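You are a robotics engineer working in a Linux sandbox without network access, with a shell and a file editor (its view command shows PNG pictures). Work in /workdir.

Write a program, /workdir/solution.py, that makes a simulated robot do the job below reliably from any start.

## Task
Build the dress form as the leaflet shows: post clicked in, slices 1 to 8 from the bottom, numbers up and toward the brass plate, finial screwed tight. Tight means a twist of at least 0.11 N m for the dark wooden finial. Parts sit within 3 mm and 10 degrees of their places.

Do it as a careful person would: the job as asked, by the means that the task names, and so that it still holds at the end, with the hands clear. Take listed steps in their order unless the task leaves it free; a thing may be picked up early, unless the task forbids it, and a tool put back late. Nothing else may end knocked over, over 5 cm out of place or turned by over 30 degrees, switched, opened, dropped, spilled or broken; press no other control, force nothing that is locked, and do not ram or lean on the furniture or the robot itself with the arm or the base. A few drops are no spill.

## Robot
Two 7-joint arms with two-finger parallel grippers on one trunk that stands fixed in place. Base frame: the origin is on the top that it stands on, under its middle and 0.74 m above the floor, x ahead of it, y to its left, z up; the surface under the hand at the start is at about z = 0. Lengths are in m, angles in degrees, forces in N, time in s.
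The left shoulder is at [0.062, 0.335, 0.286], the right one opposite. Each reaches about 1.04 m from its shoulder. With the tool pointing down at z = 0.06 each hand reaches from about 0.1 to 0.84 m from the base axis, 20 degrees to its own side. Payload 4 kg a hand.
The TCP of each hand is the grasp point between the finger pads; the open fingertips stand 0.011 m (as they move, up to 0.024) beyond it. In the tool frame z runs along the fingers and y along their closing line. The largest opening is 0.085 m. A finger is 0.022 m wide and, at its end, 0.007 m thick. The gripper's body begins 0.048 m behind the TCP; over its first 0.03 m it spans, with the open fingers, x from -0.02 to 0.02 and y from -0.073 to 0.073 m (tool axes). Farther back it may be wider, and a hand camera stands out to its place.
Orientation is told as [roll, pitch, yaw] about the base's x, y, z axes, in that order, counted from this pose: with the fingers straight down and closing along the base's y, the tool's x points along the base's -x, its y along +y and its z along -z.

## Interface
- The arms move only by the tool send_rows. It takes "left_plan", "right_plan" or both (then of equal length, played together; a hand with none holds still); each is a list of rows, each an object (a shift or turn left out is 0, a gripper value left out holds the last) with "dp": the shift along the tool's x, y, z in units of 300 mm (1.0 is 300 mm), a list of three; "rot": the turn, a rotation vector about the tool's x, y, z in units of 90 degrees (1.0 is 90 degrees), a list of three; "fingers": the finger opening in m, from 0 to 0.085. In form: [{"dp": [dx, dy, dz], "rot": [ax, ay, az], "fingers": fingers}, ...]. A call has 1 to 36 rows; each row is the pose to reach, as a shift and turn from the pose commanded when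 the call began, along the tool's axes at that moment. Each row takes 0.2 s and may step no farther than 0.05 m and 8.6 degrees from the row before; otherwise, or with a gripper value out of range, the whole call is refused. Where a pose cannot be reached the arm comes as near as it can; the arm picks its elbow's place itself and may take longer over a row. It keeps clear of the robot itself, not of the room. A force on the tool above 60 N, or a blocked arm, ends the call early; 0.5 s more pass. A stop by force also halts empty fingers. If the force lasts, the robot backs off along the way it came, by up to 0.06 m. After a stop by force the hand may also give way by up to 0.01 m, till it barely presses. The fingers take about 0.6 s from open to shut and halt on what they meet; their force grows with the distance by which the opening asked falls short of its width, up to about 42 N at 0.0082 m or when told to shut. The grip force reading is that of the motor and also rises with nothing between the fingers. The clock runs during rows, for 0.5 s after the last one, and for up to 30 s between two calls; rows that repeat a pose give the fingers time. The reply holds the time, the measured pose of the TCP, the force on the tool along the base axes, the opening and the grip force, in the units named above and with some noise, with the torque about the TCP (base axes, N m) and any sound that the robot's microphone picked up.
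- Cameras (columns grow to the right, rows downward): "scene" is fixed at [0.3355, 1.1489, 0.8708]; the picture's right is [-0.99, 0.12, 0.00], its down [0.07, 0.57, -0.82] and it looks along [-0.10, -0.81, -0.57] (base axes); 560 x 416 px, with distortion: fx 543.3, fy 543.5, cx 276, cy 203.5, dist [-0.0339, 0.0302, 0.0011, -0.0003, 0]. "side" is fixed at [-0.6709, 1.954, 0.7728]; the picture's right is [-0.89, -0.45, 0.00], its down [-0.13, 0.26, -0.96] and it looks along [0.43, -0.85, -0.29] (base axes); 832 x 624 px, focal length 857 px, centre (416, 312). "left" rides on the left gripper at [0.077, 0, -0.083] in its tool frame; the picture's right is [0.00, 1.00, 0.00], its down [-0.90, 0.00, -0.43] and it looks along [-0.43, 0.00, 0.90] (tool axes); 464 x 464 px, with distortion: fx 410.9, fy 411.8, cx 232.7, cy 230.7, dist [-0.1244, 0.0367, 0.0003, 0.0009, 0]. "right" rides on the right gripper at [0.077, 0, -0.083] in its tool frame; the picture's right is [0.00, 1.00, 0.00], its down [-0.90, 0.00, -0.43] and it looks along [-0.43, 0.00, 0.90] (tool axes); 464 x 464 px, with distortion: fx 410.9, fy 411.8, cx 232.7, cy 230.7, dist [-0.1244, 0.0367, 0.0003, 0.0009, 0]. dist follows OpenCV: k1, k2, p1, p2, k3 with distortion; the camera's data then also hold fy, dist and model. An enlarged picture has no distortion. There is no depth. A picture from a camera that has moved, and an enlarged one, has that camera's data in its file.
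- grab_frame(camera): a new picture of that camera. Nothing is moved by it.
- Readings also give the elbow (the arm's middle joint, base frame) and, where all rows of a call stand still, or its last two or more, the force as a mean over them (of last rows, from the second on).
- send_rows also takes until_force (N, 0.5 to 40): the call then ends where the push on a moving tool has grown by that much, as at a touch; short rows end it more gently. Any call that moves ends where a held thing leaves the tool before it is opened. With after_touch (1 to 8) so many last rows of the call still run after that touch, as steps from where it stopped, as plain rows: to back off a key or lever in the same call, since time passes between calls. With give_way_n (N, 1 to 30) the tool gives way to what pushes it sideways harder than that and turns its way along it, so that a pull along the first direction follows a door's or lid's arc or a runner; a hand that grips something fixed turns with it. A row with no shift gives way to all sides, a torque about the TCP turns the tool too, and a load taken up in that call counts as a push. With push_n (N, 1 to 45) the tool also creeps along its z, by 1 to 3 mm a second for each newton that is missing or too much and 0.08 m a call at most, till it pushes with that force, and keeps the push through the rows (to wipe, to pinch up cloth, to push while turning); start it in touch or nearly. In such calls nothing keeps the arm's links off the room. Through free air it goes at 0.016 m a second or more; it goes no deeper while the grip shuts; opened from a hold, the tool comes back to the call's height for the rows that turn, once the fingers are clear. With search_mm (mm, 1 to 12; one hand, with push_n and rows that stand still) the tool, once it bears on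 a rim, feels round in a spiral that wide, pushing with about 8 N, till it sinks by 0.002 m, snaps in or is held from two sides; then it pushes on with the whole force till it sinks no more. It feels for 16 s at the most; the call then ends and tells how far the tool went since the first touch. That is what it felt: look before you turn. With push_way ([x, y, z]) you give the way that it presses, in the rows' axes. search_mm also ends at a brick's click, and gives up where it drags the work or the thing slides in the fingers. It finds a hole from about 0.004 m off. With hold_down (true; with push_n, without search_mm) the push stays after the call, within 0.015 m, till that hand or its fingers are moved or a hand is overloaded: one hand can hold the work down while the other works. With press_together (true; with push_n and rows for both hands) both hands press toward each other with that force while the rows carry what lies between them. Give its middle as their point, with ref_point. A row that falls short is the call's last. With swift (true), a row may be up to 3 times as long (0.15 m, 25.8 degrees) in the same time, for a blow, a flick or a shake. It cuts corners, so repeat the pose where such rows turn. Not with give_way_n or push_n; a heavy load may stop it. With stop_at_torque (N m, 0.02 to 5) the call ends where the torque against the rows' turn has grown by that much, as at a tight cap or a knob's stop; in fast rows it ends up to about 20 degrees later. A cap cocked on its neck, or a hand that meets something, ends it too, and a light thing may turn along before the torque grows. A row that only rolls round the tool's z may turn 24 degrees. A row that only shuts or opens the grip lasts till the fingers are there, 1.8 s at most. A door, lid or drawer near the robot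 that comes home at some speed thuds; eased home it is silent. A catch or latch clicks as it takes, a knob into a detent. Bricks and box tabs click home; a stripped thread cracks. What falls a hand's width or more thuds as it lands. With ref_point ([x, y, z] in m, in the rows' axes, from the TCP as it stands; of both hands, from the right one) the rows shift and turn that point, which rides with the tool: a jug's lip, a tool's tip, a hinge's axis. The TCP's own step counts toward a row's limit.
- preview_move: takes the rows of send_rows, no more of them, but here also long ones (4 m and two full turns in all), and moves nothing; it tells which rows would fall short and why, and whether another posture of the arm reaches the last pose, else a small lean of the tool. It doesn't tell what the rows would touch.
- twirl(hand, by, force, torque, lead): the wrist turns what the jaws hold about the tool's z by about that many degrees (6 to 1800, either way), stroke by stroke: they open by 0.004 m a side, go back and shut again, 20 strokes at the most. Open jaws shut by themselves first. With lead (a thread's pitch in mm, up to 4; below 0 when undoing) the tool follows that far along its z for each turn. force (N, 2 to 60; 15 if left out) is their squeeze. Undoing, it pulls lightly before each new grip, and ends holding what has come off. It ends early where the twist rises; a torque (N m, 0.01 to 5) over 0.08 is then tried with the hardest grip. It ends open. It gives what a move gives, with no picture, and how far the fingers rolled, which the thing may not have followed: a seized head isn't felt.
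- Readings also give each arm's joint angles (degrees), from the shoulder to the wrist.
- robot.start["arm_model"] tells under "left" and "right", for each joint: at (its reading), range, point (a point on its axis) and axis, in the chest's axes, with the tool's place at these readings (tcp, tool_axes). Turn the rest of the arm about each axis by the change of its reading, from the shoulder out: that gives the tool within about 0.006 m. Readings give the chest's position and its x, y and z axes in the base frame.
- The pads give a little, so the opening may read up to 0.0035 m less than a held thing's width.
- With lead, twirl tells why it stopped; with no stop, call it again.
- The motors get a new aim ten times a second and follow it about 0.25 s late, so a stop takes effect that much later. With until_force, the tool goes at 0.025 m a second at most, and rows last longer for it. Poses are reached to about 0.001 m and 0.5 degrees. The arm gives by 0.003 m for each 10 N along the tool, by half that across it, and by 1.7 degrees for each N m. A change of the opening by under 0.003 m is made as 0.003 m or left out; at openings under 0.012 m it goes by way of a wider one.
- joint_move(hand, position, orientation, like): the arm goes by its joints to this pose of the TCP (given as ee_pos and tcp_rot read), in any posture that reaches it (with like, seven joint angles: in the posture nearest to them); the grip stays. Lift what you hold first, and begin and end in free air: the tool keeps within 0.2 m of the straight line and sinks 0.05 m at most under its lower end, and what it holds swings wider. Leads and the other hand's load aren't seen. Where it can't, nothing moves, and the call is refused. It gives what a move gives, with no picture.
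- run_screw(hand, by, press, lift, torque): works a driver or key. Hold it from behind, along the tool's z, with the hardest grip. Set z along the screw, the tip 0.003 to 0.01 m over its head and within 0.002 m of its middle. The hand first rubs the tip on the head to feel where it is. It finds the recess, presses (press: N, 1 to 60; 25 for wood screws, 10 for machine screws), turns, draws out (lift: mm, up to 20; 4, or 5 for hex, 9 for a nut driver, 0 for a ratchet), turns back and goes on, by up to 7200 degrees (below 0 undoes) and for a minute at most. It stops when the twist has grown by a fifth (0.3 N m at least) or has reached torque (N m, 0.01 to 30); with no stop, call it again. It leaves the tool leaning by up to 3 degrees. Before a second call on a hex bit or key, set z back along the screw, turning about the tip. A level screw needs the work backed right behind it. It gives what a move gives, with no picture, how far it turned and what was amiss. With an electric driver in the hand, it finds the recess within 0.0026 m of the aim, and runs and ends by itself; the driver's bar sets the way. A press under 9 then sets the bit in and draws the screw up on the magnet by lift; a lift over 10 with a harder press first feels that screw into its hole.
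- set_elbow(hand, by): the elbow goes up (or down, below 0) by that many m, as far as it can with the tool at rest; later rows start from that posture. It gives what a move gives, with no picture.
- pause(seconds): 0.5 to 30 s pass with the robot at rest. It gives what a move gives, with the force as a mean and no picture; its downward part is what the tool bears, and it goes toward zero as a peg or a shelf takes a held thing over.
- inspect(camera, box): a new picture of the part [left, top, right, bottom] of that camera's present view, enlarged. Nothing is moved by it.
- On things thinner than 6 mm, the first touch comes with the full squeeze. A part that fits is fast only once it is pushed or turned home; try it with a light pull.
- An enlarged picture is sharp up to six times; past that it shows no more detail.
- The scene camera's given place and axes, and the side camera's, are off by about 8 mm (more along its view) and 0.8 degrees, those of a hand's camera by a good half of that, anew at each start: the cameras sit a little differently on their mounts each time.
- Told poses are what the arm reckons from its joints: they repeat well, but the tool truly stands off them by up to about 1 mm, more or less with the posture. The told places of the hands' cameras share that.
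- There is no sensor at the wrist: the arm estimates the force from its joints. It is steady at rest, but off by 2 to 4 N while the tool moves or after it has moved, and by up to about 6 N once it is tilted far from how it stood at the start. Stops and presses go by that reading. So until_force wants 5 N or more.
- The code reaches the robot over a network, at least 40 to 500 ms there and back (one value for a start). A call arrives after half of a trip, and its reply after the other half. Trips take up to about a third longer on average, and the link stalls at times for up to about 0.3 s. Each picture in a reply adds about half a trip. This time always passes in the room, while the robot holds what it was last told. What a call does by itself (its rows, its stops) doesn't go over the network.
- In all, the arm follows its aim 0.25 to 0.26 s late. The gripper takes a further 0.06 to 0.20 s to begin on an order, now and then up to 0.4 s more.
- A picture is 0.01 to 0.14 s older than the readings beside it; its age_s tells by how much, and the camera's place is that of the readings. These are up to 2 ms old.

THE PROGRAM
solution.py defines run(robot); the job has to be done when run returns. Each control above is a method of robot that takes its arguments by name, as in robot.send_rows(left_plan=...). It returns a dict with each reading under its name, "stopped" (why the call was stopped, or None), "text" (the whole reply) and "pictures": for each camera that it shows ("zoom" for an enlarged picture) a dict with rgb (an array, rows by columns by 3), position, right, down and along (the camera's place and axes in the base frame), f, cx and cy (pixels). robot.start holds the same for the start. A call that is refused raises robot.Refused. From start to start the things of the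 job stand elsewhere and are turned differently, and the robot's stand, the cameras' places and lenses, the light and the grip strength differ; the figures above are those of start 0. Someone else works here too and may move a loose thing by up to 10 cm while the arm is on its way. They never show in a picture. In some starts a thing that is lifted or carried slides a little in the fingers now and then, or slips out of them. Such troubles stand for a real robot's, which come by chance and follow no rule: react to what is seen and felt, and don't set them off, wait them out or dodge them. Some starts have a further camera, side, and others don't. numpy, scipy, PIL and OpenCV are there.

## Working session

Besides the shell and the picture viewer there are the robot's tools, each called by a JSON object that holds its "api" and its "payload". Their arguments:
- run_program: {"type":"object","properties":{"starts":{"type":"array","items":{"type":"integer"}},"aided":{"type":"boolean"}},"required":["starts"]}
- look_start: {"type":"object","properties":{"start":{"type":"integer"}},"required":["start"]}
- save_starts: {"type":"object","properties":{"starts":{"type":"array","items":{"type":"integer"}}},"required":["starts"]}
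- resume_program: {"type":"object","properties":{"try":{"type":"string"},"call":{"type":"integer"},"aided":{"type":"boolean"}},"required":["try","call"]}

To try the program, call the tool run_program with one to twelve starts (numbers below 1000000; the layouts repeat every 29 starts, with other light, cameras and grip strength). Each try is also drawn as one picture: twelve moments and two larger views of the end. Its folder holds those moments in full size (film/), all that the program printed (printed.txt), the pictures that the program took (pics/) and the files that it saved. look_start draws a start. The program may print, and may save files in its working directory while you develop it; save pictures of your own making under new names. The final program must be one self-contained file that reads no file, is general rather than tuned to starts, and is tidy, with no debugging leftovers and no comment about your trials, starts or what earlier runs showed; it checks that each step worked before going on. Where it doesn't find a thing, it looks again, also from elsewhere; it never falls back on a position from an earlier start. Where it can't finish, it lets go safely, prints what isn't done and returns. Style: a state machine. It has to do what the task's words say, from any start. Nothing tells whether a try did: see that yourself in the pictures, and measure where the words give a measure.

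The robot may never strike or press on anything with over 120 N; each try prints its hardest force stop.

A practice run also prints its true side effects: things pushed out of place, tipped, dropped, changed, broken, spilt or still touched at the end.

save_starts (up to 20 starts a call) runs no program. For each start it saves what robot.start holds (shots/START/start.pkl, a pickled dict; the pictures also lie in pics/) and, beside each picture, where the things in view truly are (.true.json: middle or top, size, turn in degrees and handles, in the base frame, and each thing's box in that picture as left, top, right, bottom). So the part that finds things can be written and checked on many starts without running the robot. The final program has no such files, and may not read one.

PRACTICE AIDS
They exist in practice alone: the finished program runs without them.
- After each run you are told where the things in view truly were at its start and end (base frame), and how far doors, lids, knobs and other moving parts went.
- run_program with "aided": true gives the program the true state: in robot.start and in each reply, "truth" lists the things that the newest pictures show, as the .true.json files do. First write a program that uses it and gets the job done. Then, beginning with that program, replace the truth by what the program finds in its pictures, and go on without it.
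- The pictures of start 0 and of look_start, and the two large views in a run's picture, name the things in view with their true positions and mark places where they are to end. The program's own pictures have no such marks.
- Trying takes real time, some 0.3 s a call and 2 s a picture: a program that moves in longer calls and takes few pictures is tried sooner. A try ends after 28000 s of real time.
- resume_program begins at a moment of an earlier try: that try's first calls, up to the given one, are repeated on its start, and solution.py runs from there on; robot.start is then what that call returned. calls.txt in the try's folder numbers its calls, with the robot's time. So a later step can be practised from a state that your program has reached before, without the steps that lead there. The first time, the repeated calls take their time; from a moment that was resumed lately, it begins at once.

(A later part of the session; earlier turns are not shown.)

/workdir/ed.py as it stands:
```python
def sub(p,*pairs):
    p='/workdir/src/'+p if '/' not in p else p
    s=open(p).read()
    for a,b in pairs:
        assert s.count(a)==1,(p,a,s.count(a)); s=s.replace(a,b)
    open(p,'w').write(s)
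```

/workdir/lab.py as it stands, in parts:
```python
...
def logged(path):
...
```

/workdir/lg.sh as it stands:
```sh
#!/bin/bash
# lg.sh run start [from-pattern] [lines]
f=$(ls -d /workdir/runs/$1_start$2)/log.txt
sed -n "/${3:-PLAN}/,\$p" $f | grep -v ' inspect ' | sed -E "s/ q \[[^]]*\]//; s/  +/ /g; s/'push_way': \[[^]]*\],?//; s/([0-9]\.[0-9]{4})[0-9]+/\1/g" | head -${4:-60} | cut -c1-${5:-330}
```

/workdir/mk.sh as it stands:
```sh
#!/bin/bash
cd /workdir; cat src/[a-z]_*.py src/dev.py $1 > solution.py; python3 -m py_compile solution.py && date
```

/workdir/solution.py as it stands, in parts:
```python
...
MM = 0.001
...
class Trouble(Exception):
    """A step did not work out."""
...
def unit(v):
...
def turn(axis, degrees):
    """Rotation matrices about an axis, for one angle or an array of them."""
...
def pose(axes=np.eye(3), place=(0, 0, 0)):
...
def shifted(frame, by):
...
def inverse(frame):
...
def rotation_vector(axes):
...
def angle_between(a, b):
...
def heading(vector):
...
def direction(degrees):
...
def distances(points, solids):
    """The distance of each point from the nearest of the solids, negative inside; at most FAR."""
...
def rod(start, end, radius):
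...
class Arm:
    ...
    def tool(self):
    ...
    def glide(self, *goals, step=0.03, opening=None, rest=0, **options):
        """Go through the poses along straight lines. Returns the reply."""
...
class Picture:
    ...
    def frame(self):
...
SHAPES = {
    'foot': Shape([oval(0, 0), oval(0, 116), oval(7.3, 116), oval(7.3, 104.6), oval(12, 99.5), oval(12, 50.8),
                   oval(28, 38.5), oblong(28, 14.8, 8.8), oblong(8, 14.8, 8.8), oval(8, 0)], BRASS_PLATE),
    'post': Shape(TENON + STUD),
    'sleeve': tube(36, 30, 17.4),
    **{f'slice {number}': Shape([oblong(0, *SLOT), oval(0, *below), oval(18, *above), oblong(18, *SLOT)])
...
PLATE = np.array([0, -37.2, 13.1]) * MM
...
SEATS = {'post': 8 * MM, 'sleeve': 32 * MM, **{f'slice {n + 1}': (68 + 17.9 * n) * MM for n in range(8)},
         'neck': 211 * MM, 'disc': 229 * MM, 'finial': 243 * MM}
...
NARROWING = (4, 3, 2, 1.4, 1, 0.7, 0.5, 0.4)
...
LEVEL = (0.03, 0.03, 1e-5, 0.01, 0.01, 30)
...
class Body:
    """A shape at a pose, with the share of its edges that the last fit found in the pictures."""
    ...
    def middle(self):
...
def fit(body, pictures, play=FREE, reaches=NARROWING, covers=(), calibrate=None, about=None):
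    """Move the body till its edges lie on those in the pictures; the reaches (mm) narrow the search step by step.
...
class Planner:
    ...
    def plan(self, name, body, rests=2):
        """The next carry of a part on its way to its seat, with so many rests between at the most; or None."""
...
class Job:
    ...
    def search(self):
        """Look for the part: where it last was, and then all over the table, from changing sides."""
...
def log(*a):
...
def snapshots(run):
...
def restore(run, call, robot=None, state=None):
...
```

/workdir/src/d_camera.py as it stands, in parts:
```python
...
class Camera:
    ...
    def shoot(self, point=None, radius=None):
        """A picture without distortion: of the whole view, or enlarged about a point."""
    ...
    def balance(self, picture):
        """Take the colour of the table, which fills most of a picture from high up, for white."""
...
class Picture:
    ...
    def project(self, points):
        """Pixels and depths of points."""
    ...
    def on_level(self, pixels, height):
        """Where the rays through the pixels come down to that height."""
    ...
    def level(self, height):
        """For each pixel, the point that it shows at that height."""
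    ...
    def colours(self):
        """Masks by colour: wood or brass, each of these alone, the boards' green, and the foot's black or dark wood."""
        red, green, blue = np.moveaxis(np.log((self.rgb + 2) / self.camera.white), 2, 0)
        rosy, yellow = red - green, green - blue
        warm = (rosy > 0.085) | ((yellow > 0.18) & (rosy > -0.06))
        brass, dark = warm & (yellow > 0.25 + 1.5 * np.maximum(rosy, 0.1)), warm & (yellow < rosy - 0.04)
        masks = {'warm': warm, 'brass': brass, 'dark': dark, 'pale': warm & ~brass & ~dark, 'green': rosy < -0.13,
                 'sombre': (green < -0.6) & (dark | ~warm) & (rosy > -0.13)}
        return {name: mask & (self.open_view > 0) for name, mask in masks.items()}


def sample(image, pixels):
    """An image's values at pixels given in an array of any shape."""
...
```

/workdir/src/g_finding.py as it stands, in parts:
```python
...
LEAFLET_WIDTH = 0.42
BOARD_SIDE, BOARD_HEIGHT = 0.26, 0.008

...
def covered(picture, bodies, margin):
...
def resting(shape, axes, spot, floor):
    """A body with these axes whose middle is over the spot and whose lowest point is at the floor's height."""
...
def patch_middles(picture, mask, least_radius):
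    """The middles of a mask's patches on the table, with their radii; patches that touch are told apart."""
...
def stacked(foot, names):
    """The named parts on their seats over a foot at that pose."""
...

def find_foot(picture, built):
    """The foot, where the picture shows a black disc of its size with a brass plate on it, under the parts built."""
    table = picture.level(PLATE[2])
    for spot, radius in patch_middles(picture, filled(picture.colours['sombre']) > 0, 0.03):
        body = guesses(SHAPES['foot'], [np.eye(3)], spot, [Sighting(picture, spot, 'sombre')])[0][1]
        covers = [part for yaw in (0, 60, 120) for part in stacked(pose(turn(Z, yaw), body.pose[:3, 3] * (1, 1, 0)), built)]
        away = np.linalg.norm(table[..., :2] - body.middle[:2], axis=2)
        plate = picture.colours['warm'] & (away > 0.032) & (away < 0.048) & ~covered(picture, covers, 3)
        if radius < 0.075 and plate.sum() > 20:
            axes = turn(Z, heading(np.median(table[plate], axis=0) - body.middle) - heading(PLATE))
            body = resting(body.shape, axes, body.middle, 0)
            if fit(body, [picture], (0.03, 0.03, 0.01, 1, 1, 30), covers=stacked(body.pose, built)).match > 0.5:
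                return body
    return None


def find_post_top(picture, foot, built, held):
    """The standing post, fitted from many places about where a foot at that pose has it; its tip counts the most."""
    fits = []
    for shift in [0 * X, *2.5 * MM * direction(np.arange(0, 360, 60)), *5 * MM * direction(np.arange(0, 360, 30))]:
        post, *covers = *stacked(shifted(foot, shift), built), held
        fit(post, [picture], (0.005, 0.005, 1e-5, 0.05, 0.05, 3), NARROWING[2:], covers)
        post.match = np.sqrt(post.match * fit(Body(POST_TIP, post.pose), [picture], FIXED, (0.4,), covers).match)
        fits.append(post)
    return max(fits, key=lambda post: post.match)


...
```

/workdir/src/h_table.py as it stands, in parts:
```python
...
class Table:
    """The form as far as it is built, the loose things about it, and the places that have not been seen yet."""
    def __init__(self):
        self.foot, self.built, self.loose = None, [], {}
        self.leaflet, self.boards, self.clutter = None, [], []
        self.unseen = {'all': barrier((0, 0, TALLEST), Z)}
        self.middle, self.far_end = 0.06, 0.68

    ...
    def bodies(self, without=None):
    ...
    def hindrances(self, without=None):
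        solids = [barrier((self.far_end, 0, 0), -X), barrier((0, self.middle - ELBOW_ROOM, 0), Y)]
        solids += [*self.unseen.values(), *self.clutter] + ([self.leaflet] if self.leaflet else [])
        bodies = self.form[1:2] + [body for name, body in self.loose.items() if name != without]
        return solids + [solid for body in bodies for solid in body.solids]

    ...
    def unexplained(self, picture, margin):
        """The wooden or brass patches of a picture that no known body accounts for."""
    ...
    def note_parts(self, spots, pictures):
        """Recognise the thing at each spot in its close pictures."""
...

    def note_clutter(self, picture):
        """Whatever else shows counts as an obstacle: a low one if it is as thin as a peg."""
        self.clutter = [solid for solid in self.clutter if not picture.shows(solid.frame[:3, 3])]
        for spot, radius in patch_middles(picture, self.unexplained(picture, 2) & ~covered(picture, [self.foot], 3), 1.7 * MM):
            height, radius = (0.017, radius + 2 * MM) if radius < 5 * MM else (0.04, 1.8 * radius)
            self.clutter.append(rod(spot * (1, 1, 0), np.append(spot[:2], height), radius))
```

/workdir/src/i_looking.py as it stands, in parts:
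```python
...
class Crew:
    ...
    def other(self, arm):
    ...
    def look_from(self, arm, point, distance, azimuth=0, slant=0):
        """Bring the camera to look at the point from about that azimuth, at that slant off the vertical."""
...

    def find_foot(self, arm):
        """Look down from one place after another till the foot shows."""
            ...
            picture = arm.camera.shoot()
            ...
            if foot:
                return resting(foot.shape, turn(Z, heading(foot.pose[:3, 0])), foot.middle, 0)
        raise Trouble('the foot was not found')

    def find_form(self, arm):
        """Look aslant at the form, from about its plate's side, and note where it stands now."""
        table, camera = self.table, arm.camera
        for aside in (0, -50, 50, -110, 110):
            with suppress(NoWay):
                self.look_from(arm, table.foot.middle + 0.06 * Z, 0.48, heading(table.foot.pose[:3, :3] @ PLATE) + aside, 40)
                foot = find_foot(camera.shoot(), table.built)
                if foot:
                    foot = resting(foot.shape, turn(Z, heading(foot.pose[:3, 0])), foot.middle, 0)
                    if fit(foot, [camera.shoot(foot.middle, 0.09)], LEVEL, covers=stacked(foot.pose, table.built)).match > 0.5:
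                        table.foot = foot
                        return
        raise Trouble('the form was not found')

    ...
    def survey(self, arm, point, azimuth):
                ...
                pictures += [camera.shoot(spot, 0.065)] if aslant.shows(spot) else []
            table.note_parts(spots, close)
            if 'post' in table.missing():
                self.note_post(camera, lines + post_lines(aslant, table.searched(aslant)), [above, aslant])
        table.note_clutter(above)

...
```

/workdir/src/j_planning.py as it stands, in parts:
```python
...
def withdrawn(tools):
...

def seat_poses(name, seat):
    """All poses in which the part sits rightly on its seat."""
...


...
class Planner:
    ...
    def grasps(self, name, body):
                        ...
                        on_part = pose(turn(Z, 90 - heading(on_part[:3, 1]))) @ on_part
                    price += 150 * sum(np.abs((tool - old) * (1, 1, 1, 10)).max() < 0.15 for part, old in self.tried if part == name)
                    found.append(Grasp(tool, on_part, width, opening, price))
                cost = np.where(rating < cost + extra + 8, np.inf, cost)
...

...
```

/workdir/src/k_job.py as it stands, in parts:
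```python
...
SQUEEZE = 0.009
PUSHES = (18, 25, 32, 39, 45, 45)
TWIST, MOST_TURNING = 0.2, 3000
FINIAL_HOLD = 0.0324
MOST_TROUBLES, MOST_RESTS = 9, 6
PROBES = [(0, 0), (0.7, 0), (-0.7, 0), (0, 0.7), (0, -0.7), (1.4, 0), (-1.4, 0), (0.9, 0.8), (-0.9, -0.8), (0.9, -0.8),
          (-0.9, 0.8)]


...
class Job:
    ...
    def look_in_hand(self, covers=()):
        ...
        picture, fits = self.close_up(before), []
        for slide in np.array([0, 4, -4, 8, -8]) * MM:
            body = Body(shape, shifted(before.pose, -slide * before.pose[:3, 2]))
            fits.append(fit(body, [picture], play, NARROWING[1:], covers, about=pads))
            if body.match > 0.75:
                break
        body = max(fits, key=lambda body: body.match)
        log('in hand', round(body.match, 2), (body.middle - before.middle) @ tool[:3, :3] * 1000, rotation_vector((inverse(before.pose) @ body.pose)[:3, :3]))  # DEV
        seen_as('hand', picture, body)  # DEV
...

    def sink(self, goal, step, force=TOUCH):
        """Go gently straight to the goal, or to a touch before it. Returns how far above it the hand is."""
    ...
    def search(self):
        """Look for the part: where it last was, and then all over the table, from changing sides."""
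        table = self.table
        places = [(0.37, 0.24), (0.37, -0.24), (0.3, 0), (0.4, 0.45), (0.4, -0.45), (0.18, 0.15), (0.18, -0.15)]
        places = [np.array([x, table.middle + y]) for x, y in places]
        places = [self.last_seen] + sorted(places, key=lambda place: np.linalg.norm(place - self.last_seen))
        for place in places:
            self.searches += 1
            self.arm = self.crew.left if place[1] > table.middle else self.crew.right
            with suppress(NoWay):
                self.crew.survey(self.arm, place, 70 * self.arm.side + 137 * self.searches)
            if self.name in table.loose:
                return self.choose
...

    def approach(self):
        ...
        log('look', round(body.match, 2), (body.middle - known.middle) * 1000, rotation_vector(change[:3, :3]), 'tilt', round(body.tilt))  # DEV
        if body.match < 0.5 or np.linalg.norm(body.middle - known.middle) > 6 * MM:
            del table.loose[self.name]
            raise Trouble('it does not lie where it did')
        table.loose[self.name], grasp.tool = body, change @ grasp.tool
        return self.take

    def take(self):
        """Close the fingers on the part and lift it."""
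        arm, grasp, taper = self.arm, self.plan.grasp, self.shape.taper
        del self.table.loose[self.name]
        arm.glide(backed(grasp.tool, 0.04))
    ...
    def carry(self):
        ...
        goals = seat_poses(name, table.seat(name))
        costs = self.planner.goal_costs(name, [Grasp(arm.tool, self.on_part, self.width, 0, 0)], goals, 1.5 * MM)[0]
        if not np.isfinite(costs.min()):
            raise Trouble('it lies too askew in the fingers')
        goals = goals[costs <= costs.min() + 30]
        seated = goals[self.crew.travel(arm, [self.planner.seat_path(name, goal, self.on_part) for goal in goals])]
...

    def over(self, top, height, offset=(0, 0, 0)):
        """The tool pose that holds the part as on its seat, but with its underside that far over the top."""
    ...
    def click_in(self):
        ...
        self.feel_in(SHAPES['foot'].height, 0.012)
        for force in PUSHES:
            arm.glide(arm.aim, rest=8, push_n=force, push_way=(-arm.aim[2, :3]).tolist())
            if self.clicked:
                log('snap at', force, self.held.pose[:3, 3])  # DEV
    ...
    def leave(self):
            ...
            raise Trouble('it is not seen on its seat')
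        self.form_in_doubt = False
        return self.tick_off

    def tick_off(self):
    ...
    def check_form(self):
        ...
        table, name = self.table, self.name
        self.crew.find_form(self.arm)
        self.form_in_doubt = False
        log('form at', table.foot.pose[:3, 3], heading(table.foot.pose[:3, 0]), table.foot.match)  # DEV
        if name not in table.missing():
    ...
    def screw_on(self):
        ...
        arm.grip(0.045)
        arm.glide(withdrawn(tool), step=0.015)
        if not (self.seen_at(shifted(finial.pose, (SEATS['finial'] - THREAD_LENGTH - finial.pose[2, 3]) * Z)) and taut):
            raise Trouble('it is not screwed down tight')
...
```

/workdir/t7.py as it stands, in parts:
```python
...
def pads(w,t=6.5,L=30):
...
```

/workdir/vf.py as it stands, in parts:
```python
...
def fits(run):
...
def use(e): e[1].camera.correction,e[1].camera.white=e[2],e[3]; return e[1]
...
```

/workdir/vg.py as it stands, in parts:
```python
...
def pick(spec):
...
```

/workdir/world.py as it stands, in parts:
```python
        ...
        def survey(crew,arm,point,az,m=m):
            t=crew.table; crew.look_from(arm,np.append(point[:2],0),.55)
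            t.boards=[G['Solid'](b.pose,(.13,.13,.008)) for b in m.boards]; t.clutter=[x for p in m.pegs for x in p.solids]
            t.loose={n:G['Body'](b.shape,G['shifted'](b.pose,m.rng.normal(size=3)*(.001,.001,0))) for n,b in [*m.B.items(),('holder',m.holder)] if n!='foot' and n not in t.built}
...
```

View /workdir/my/sheet.png

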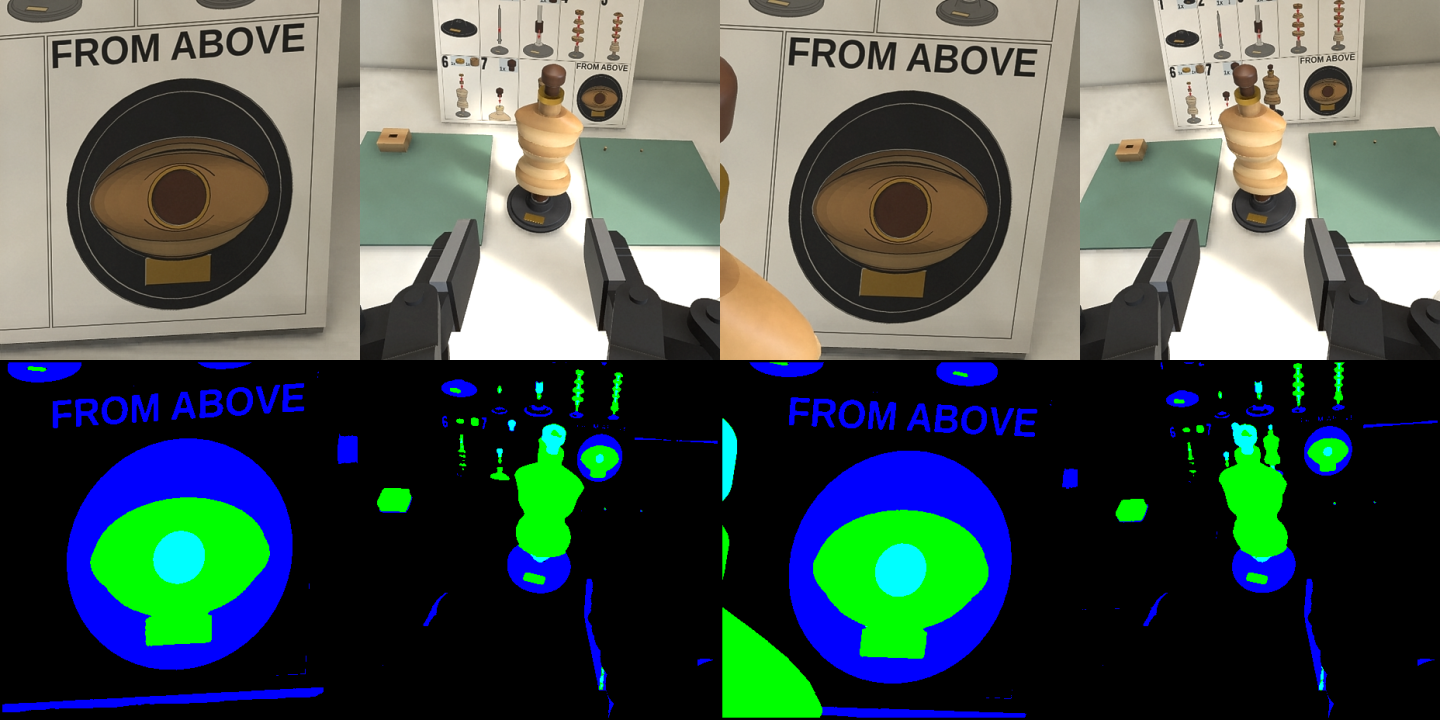

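```bash
cd /workdir && export OMP_NUM_THREADS=1 OPENBLAS_NUM_THREADS=1 && cat > t26.py <<'E'
"""for each failed take/look: where the part was, and where it was next"""
import runpy,numpy as np,re,sys,glob,os
G=runpy.run_path('/workdir/solution.py'); globals().update({k:v for k,v in G.items() if not k.startswith('__')})
for d in sorted(glob.glob(f'runs/{sys.argv[1]}_start*')):
    run=os.path.basename(d); S=snapshots(run); L=open(f'runs/{run}/log.txt').read()
    for i,(n,st,name,_) in enumerate(S[:-1]):
        if st in('take','approach','carry') and S[i+1][1]=='recover':
            j=max(k for k in range(i+1) if S[k][1]=='approach'); nx=next((s for s in S[i+1:] if s[1]=='approach'),None)
            if not nx: continue
            a,_=restore(run,S[j][0],None,'approach'); b,_=restore(run,nx[0],None,'approach'); A,B=a.table.loose[name],b.table.loose[nx[2]]
            m=re.search(r'\n +%d send_ .*? w (\S+) (\S+)'%(n+3),L) if st=='take' else None
            print(run[9:],name,st,n,A.middle.round(3),'tilt',round(A.tilt),'moved',((B.middle-A.middle)*1000).round(),'tilt',round(B.tilt),m and (round(a.plan.grasp.width,3),m[1],m[2]))
E
python3 t26.py 018
```

```text
146 sleeve approach 116 [0.475 0.039 0.008] tilt 97 moved [-3.  3.  7.] tilt 90 None
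146 slice 4 take 237 [ 0.353 -0.215  0.017] tilt 0 moved [-55. -44.   0.] tilt 0 (np.float64(0.046), '0.0367', '0.6')
147 slice 3 take 193 [0.233 0.035 0.017] tilt 0 moved [-3. -6.  0.] tilt 0 (np.float64(0.052), '0.0511', '48.6')
147 slice 6 take 277 [ 0.376 -0.419  0.017] tilt 0 moved [12. 79.  0.] tilt 0 (np.float64(0.056), '0.0459', '1.0')
148 disc approach 349 [ 0.494 -0.44   0.01 ] tilt 23 moved [ 5. -2. -1.] tilt 19 None
149 slice 7 carry 290 [ 0.334 -0.095  0.017] tilt 0 moved [-40.  56.   0.] tilt 180 None
149 disc take 404 [ 0.427 -0.597  0.008] tilt 16 moved [  6. -15.  -4.] tilt 0 (np.float64(0.032), '0.0304', '30.0')
150 finial approach 393 [0.3   0.215 0.025] tilt 0 moved [78. 24.  0.] tilt 0 None
151 slice 8 take 284 [ 0.243 -0.404  0.017] tilt 0 moved [-8.  7.  0.] tilt 0 (np.float64(0.044), '0.0428', '43.7')
151 slice 8 take 300 [ 0.235 -0.396  0.017] tilt 0 moved [-5.  2.  0.] tilt 0 (np.float64(0.044), '0.0428', '43.5')
151 neck carry 347 [ 0.492 -0.591  0.014] tilt 22 moved [-1. -0.  0.] tilt 22 None
151 neck carry 362 [ 0.491 -0.592  0.014] tilt 22 moved [-1.  0.  0.] tilt 22 None
151 neck carry 377 [ 0.491 -0.591  0.014] tilt 22 moved [ 0.  1. -0.] tilt 22 None
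153 slice 5 carry 248 [0.216 0.399 0.014] tilt 10 moved [ 17. -47.   3.] tilt 0 None
153 neck take 355 [ 0.445 -0.179  0.017] tilt 0 moved [-0. -1.  0.] tilt 0 (np.float64(0.028), '0.0447', '1.2')
153 neck take 374 [ 0.445 -0.18   0.017] tilt 0 moved [0. 1. 0.] tilt 0 (np.float64(0.028), '0.0447', '1.3')
153 finial take 437 [ 0.463 -0.092  0.022] tilt 94 moved [-1. -1. -0.] tilt 93 (np.float64(0.028), '0.0439', '0.0')
153 finial take 455 [ 0.462 -0.093  0.022] tilt 93 moved [39. 25. -9.] tilt 74 (np.float64(0.028), '0.0276', '43.2')
```

```bash
cd /workdir && export OMP_NUM_THREADS=1 OPENBLAS_NUM_THREADS=1 && for c in "neck 355" "neck 374" "finial 437"; do ./lg.sh 018 153 "STATE take $c" 4 280 | tail -3; done; ./lg.sh 018 149 "STATE take disc 404" 5 200 | tail -3;  python3 vg.py 018:146:look:sleeve:0 018:148:look:disc:0 018:153:look:neck:0 018:147:hand:s3:0
```

```text
 356 send_ l 759.0 [0.4449, -0.1783, 0.0715] [-0.1, 0.1, 0.2] F [-1.6, 0.0, 1.3] w 0.0447 0.2 
 357 send_ l 761.2 [0.4453, -0.1788, 0.0342] [-0.1, 0.1, 0.2] F [-0.5, 1.3, 5.9] w 0.0447 1.3 {'until_force': 7.0} 
 358 send_ l 762.1 [0.4453, -0.1788, 0.0342] [0.0, 0.1, 0.2] F [-0.6, 1.4, 6.1] w 0.0447 1.2 
 375 send_ l 793.7 [0.4452, -0.1787, 0.0718] [-0.1, 0.0, 19.9] F [-1.2, 1.4, 0.0] w 0.0447 0.1 
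 376 send_ l 796.0 [0.4448, -0.1789, 0.0341] [0.0, 0.0, 19.9] F [-2.1, 1.8, 2.8] w 0.0447 0.7 {'until_force': 7.0} 
 377 send_ l 796.8 [0.4448, -0.1789, 0.0341] [0.0, 0.0, 19.9] F [-2.2, 1.8, 3.0] w 0.0447 1.3 
 438 send_ l 906.4 [0.4673, -0.0592, 0.0751] [-27.2, 40.9, 26.0] F [0.4, -0.7, -1.1] w 0.0439 0.0 
 439 send_ l 908.9 [0.4661, -0.0767, 0.0441] [-27.1, 40.8, 26.1] F [0.2, -1.0, 2.6] w 0.0439 0.0 {'until_force': 7.0} ["stopped in row 8 (left hand): the force on the tool changed by as much as was asked; the commanded pose now lies on the row's line, as far along as the tool got
 440 send_ l 909.7 [0.4651, -0.0763, 0.0441] [-27.2, 40.8, 26.1] F [-0.1, -1.5, 1.7] w 0.0439 0.0 
 406 send_ r 822.0 [0.427, -0.5984, 0.0241] [-0.6, 7.9, 93.5] F [-2.1, 2.5, -0.6] w 0.0483 0.0 {'until_force': 7.0} 
 407 send_ r 823.3 [0.4272, -0.5983, 0.0258] [-0.6, 7.9, 93.5] F [-3.1, 0.7, 3.2] w 0.0304 30.0 
 408 send_ r 825.1 [0.427, -0.5978, 0.0951] [-0.6, 8.0, 93.5] F [-3.0, -0.3, -2.5] w 0.0216 0.0 ['stopped in row 6 (right hand): the held thing left the tool; the commanded pose is now the measured on
```

View /workdir/my/sheet.png

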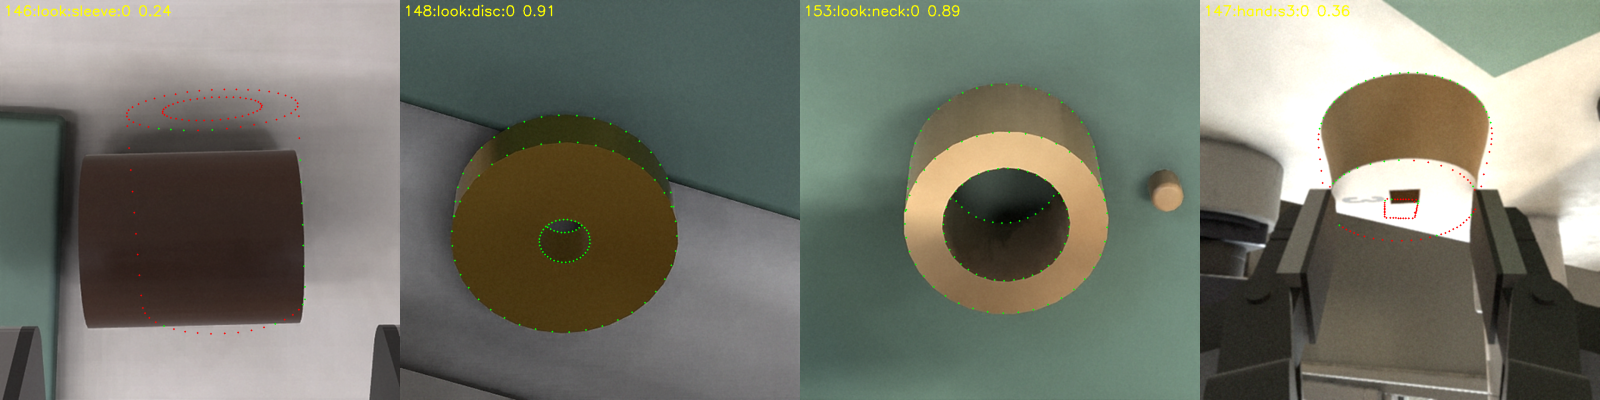

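```bash
cd /workdir && export OMP_NUM_THREADS=1 OPENBLAS_NUM_THREADS=1 && cat > t27.py <<'E'
import runpy,numpy as np,re,sys,glob,os
G=runpy.run_path('/workdir/solution.py'); globals().update({k:v for k,v in G.items() if not k.startswith('__')})
for d in sorted(glob.glob(f'runs/018_start*')):
    run=os.path.basename(d); S=[s for s in snapshots(run) if s[1]=='approach' and s[2]=='neck'][0]
    j,_=restore(run,S[0],None,'approach'); t=j.table; b=min(t.boards,key=lambda b:b.frame[1,3]).frame[:3,3]
    print(run[9:],len(t.boards),[(*((c.frame[:2,3]-b[:2])*1000).round().astype(int).tolist(),round(c.half[0]*1000,1)) for c in t.clutter], 'holder' in t.loose)
E
python3 t27.py | sed 's/np.float64//g'; cat > t28.py <<'E'
from vg import *
for spec in ('018:147:hand:s3:0','018:147:hand:s7:0','018:142:hand:s1:0'.replace('018','017')):
    e=pick(spec); p=use(e); b0=e[4][0]; pads=p.tool@pose(place=(0,0,.012)); R=[]
    for slide in (0,4,-4,8,-8):
      for tilt in (0,10,-10,20,-20):
        f=pads@pose(turn(Y,tilt))@inverse(pads)@shifted(b0.pose,-slide*MM*b0.pose[:3,2])
        b=fit(Body(b0.shape,f),[p],(0.004, 0.001, 0.004, 4, 8, 4),NARROWING[1:],about=pads); R.append((round(b.match,2),slide,tilt,((b.middle-b0.middle)@p.tool[:3,:3]*1000).round().tolist(),rotation_vector((inverse(b0.pose)@b.pose)[:3,:3]).round().tolist()))
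    print(round(b0.match,2),sorted(R,reverse=True)[:3],sum(r[0]>max(R)[0]-.05 for r in R))
E
python3 t28.py | sed 's/np.float64//g'
```

```text
146 2 [] True
147 2 [] True
148 2 [] True
149 2 [] True
150 2 [(224, 40, (10.0)), (212, 43, (4.0)), (88, 85, (3.9))] True
151 2 [] True
152 2 [] True
153 2 [(87, 84, (4.0))] True
0.36 [((0.73), 0, 10, [1.0, 1.0, 6.0], [-3.0, 5.0, 2.0]), ((0.72), 4, 10, [1.0, 0.0, 6.0], [-2.0, 5.0, 2.0]), ((0.72), 4, 0, [1.0, 0.0, 6.0], [-2.0, 5.0, 2.0])] 3
0.5 [((0.81), -4, 0, [1.0, 1.0, -0.0], [6.0, -0.0, 3.0]), ((0.79), 0, 0, [1.0, 1.0, -0.0], [6.0, -0.0, 3.0]), ((0.78), 0, 10, [1.0, 1.0, -0.0], [6.0, -0.0, 2.0])] 3
0.84 [((0.88), 0, 0, [-3.0, 0.0, 3.0], [-0.0, -0.0, -1.0]), ((0.59), -4, 0, [-0.0, -0.0, -3.0], [-6.0, 0.0, 0.0]), ((0.57), 4, 0, [-2.0, 0.0, 6.0], [0.0, 3.0, -1.0])] 1
```

```bash
cd /workdir && export OMP_NUM_THREADS=1 OPENBLAS_NUM_THREADS=1 && python3 - <<'E'
from ed import sub
s=open('src/g_finding.py').read()
a=s.index('def find_foot('); b=s.index('def find_post_top(')
s=s[:a]+'''def find_foot(picture, built):
    """The foot, where the picture shows the rim of a black disc of its size, and a brass plate, under the parts built."""
    cell, rim = 2 * MM, SHAPES['foot'].half[0]
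    grid = np.stack(np.meshgrid(np.arange(0.05, 0.56, cell), np.arange(-0.6, 0.6, cell), [0.006]), axis=3)[:, :, 0]
    black = sample(np.float32(picture.colours['black']), picture.project(grid)[0])
    out = cell * np.hypot(*np.mgrid[-35:36, -35:36]) - rim
    inner, outer = np.abs(out + 5 * MM) < 3 * MM, np.abs(out - 6 * MM) < 3 * MM
    scores = cv2.filter2D(black, -1, inner / inner.sum() - outer / outer.sum(), borderType=cv2.BORDER_CONSTANT)
    spot = grid.reshape(-1, 3)[scores.argmax()] * (1, 1, 0)
    covers = [part for yaw in (0, 60, 120) for part in stacked(pose(turn(Z, yaw), spot), built)]
    table = picture.level(PLATE[2])
    away = np.linalg.norm(table[..., :2] - spot[:2], axis=2)
    plate = picture.colours['warm'] & (away > 0.03) & (away < 0.05) & ~covered(picture, covers, 2)
    if scores.max() < 0.35 or plate.sum() < 20:
        return None
    foot = Body(SHAPES['foot'], pose(turn(Z, heading(np.median(table[plate], axis=0) - spot) - heading(PLATE)), spot))
    fit(foot, [picture], (0.03, 0.03, 0.01, 1, 1, 30), covers=stacked(foot.pose, built))
    return resting(foot.shape, turn(Z, heading(foot.pose[:3, 0])), foot.middle, 0) if foot.match > 0.5 else None


'''+s[b:]
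s=s.replace("'sombre'","'black'")
open('src/g_finding.py','w').write(s)
sub('d_camera.py',("""'sombre': (green < -0.6) & (dark | ~warm) & (rosy > -0.13)}""","""'black': (green < -0.6) & ~warm & (rosy > -0.13)}"""),
("the boards' green, and the foot's black or dark wood.","the boards' green and the foot's black."))
sub('i_looking.py',("                return resting(foot.shape, turn(Z, heading(foot.pose[:3, 0])), foot.middle, 0)\n","                return foot\n"),
('''        table, camera = self.table, arm.camera
        for aside in (0, -50, 50, -110, 110):
            with suppress(NoWay):
                self.look_from(arm, table.foot.middle + 0.06 * Z, 0.48, heading(table.foot.pose[:3, :3] @ PLATE) + aside, 40)
                foot = find_foot(camera.shoot(), table.built)
                if foot:
                    foot = resting(foot.shape, turn(Z, heading(foot.pose[:3, 0])), foot.middle, 0)
                    if fit(foot, [camera.shoot(foot.middle, 0.09)], LEVEL, covers=stacked(foot.pose, table.built)).match > 0.5:
                        table.foot = foot
                        return
''','''        table = self.table
        front = heading(table.foot.pose[:3, :3] @ PLATE)
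        for looker, aside in itertools.product((arm, self.other(arm)), (0, -50, 50, -100, 100)):
            with suppress(NoWay):
                self.look_from(looker, table.foot.middle + 0.08 * Z, 0.48, front + aside, 38)
                foot = find_foot(looker.camera.shoot(), table.built)
                if foot:
                    table.foot = fit(foot, [looker.camera.shoot(foot.middle, 0.09)], LEVEL, covers=stacked(foot.pose, table.built))
                    return looker
'''),
('''"""Look aslant at the form, from about its plate's side, and note where it stands now."""''','''"""Look aslant at the form, from about its plate's side, and note where it stands. Returns the arm that saw it."""'''),
("            table.note_parts(spots, close)\n","            table.note_parts(spots, close)\n            for picture in itertools.chain(*close):\n                table.note_pegs(picture)\n"))
sub('h_table.py',("        self.leaflet, self.boards, self.clutter = None, [], []\n","        self.leaflet, self.boards, self.pegs, self.clutter = None, [], [], []\n"),
("[*self.unseen.values(), *self.clutter]","[*self.unseen.values(), *self.pegs, *self.clutter]"),
('''    def note_clutter(self, picture):
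        """Whatever else shows counts as an obstacle: a low one if it is as thin as a peg."""
''','''    def note_pegs(self, picture):
        """Small wooden dots with a board's green round them are its pegs."""
        dots = picture.colours['warm'] & ~covered(picture, self.bodies(), 4)
        for spot, radius in patch_middles(picture, dots, 1.7 * MM):
            spot = picture.on_level(picture.project(spot)[0], (BOARD_HEIGHT + PEG_HEIGHT) / 2)
            ring = picture.project(spot + 0.009 * direction(np.arange(0, 360, 30)))[0]
            green = sample(np.uint8(picture.colours['green']), ring).mean()
            if radius < 4 * MM and green > 0.6 and distances(spot, self.pegs) > 2 * MM:
                self.pegs.append(rod(spot * (1, 1, 0), np.append(spot[:2], PEG_HEIGHT), 3.5 * MM))

    def note_clutter(self, picture):
        """Whatever else shows counts as an obstacle."""
'''),
('''        for spot, radius in patch_middles(picture, self.unexplained(picture, 2) & ~covered(picture, [self.foot], 3), 1.7 * MM):
            height, radius = (0.017, radius + 2 * MM) if radius < 5 * MM else (0.04, 1.8 * radius)
            self.clutter.append(rod(spot * (1, 1, 0), np.append(spot[:2], height), radius))
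''','''        patches = self.unexplained(picture, 2) & ~covered(picture, [self.foot], 3)
        for spot, radius in patch_middles(picture, patches, 5 * MM):
            self.clutter.append(rod(spot * (1, 1, 0), np.append(spot[:2], 0.04), 1.8 * radius))
'''))
sub('g_finding.py',("BOARD_SIDE, BOARD_HEIGHT = 0.26, 0.008","BOARD_SIDE, BOARD_HEIGHT, PEG_HEIGHT = 0.26, 0.008, 0.017"))
sub('j_planning.py',
("                    price += 150 * sum(np.abs((tool - old) * (1, 1, 1, 10)).max() < 0.15 for part, old in self.tried if part == name)\n",
 "                    price += 150 * sum(sameness(tool, old) for part, old in self.tried if part == name)\n"),
('''def seat_poses(name, seat):''','''def sameness(tool, other):
    """From 1 for two tool poses that put the fingers in the same places, to 0 for unlike ones."""
    if np.linalg.norm((tool - other)[:3, 3]) > 0.025:
        return 0.0
    closing = angle_between(tool[:3, 1], other[:3, 1])
    return max(1 - max(min(closing, 180 - closing), angle_between(tool[:3, 2], other[:3, 2])) / 45, 0.0)


def seat_poses(name, seat):'''))
sub('k_job.py',
('''PROBES = [(0, 0), (0.7, 0), (-0.7, 0), (0, 0.7), (0, -0.7), (1.4, 0), (-1.4, 0), (0.9, 0.8), (-0.9, -0.8), (0.9, -0.8),
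          (-0.9, 0.8)]
''','''
# Where to try for a hole (mm), along the camera's view, in which it judges less well, and across it.
PROBES = sorted(((0.5 * i, 0.8 * j) for i in range(-7, 8) for j in range(-2, 3) if (i + j) % 2 == 0),
                key=lambda probe: np.hypot(probe[0] / 2, probe[1]))[:21]

# How a held part may have slid (mm) and tipped (degrees) between the pads.
SLIPS = [(0, 0), (4, 0), (-4, 0), (8, 0), (-8, 0), (12, 0), (6, 12), (6, -12), (16, 0), (14, 12), (14, -12)]
'''),
('''        for slide in np.array([0, 4, -4, 8, -8]) * MM:
            body = Body(shape, shifted(before.pose, -slide * before.pose[:3, 2]))
''','''        for slide, tip in SLIPS:
            tipped = pads @ pose(turn(Y, tip)) @ inverse(pads) @ before.pose
            body = Body(shape, shifted(tipped, -slide * MM * before.pose[:3, 2]))
'''),
('''        body = max(fits, key=lambda body: body.match)
''','''        body = fit(max(fits, key=lambda body: body.match), [picture], play, NARROWING[3:], covers, about=pads)
'''),
('''        if body.match < 0.5 or np.linalg.norm(body.middle - known.middle) > 6 * MM:
            del table.loose[self.name]
            raise Trouble('it does not lie where it did')
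        table.loose[self.name], grasp.tool = body, change @ grasp.tool
''','''        table.loose[self.name], grasp.tool = body, change @ grasp.tool
        off = np.linalg.norm(body.middle - known.middle) > 6 * MM
        if body.match < (0.7 if off else 0.5):
            del table.loose[self.name]
        if off or self.name not in table.loose:
            raise Trouble('it does not lie where it did')
'''),
('''goals, 1.5 * MM)[0]
        if not np.isfinite(costs.min()):
            raise Trouble('it lies too askew in the fingers')
''','''goals, 4 * MM)[0]
        if not np.isfinite(costs.min()) or abs((self.on_part - self.plan.grasp.on_part)[2, 3]) > 0.011:
            raise Trouble('it has shifted too far in the fingers')
'''),
('''        for force in PUSHES:
            arm.glide(arm.aim, rest=8, push_n=force, push_way=(-arm.aim[2, :3]).tolist())
''','''        self.sink(self.over(SEATS['post'], 0), 0.002)
        way = unit(-arm.aim[2, :3] * GIVE)
        for force in PUSHES:
            arm.glide(arm.aim, rest=8, push_n=force, push_way=way.tolist())
'''),
("PUSHES = (18, 25, 32, 39, 45, 45)\n","PUSHES = (18, 25, 32, 39, 45, 45)\nGIVE = (1, 1, 2)  # How the arm yields along the tool's axes; a push aimed that much aside comes out straight.\n"),
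('''        self.crew.find_form(self.arm)
        self.form_in_doubt = False
''','''        self.form_in_doubt = False
        self.arm = self.crew.find_form(self.arm)
'''),
("        arm.glide(withdrawn(tool), step=0.015)\n        if not (self.seen_at","        arm.glide(withdrawn(arm.aim), step=0.015)\n        if not (self.seen_at"))
sub('/workdir/world.py',("t.clutter=[x for p in m.pegs","t.pegs=[x for p in m.pegs"))
E
./mk.sh; cat > t25.py <<'E'
from vf import *
import runpy
G=runpy.run_path('/workdir/solution.py')
start,arms,P=logged('runs/018_start152'); e=fits('runs/018_start152')[-1]
for p in P[-8:]:
    p.camera.correction,p.camera.white=e[2],e[3]
    if p.focal<400: f=find_foot(p,list(SEATS)); print(f and (f.middle,heading(f.pose[:3,0])))
for st in range(146,154):
    run=f'018_start{st}'; start,arms,P=logged('runs/'+run); S=G['snapshots'](run); j,_=G['restore'](run,S[1][0]); out=[]
    for h in ('right','left'):
        p=next(p for p in P if p.camera is arms[h].camera); p.camera.balance(p); f=find_foot(p,[])
        out.append(f and (((f.middle-j.table.foot.middle)*1000)[:2].round().tolist(),round(heading((inverse(j.table.foot.pose)@f.pose)[:3,0]))))
        arms[h].camera.correction=getattr(j.crew,h).camera.correction
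    t=Table(); t.foot=Body(SHAPES['foot'],j.table.foot.pose); t.loose={n:Body(SHAPES[n],b.pose) for n,b in j.table.loose.items()}
    n=sum(' inspect ' in l for l in open(f'runs/{run}/log.txt').read().split('STATE choose')[0].split('\n'))
    for p in P[:n]:
        if p.focal>900 and p.frame[2,3]>.4 and 0.05<464/2/p.focal*p.frame[2,3]<.07: t.note_pegs(p)
    b=min(j.table.boards,key=lambda b:b.frame[1,3]).frame[:3,3]
    print(st,out,[((c.frame[:2,3]-b[:2])*1000).round().astype(int).tolist() for c in t.pegs])
E
python3 t25.py
```

```text
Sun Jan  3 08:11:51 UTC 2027
(array([ 0.311 , -0.1321,  0.014 ]), -105.13614770108283)
(array([ 0.3113, -0.1315,  0.014 ]), -105.35961309887541)
(array([ 0.311 , -0.1324,  0.014 ]), -105.24812322498678)
(array([ 0.3111, -0.1317,  0.014 ]), -105.0647855678934)
146 [([-1.0, -0.0], 0), ([-1.0, 0.0], -1)] [[90, 81], [90, 0]]
147 [([-1.0, 2.0], -1), ([1.0, 4.0], 0)] [[89, -11]]
148 [([0.0, -1.0], 0), ([0.0, 1.0], 0)] [[89, 1]]
149 [([-5.0, 1.0], 0), ([2.0, -3.0], 0)] [[90, 80], [90, 0]]
150 [([3.0, -1.0], 0), ([2.0, -5.0], 0)] [[90, 80]]
151 [([-3.0, -9.0], -1), ([-2.0, 1.0], 0)] [[89, 0], [90, 81]]
152 [([3.0, -2.0], 0), ([4.0, 3.0], 0)] [[90, 81], [90, 0]]
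153 [([-1.0, 7.0], 1), ([-5.0, 1.0], 0)] [[90, 0], [90, 80]]
```

```bash
cd /workdir && export OMP_NUM_THREADS=1 OPENBLAS_NUM_THREADS=1 && ./mk.sh && wc -l solution.py src/*.py && time python3 world.py 11 2>&1 | tail -30
```

```text
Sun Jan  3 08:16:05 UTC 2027
  2153 solution.py
   148 src/a_geometry.py
   132 src/b_kinematics.py
   209 src/c_arm.py
   106 src/d_camera.py
    66 src/dev.py
   131 src/e_shapes.py
   130 src/f_fitting.py
   280 src/g_finding.py
   138 src/h_table.py
   144 src/i_looking.py
   268 src/j_planning.py
   401 src/k_job.py
  4306 total
The dress form is built.
11 t 690 cpu 81 built 13 {}
real	1m21.769s
user	1m18.029s
sys	0m3.711s
```

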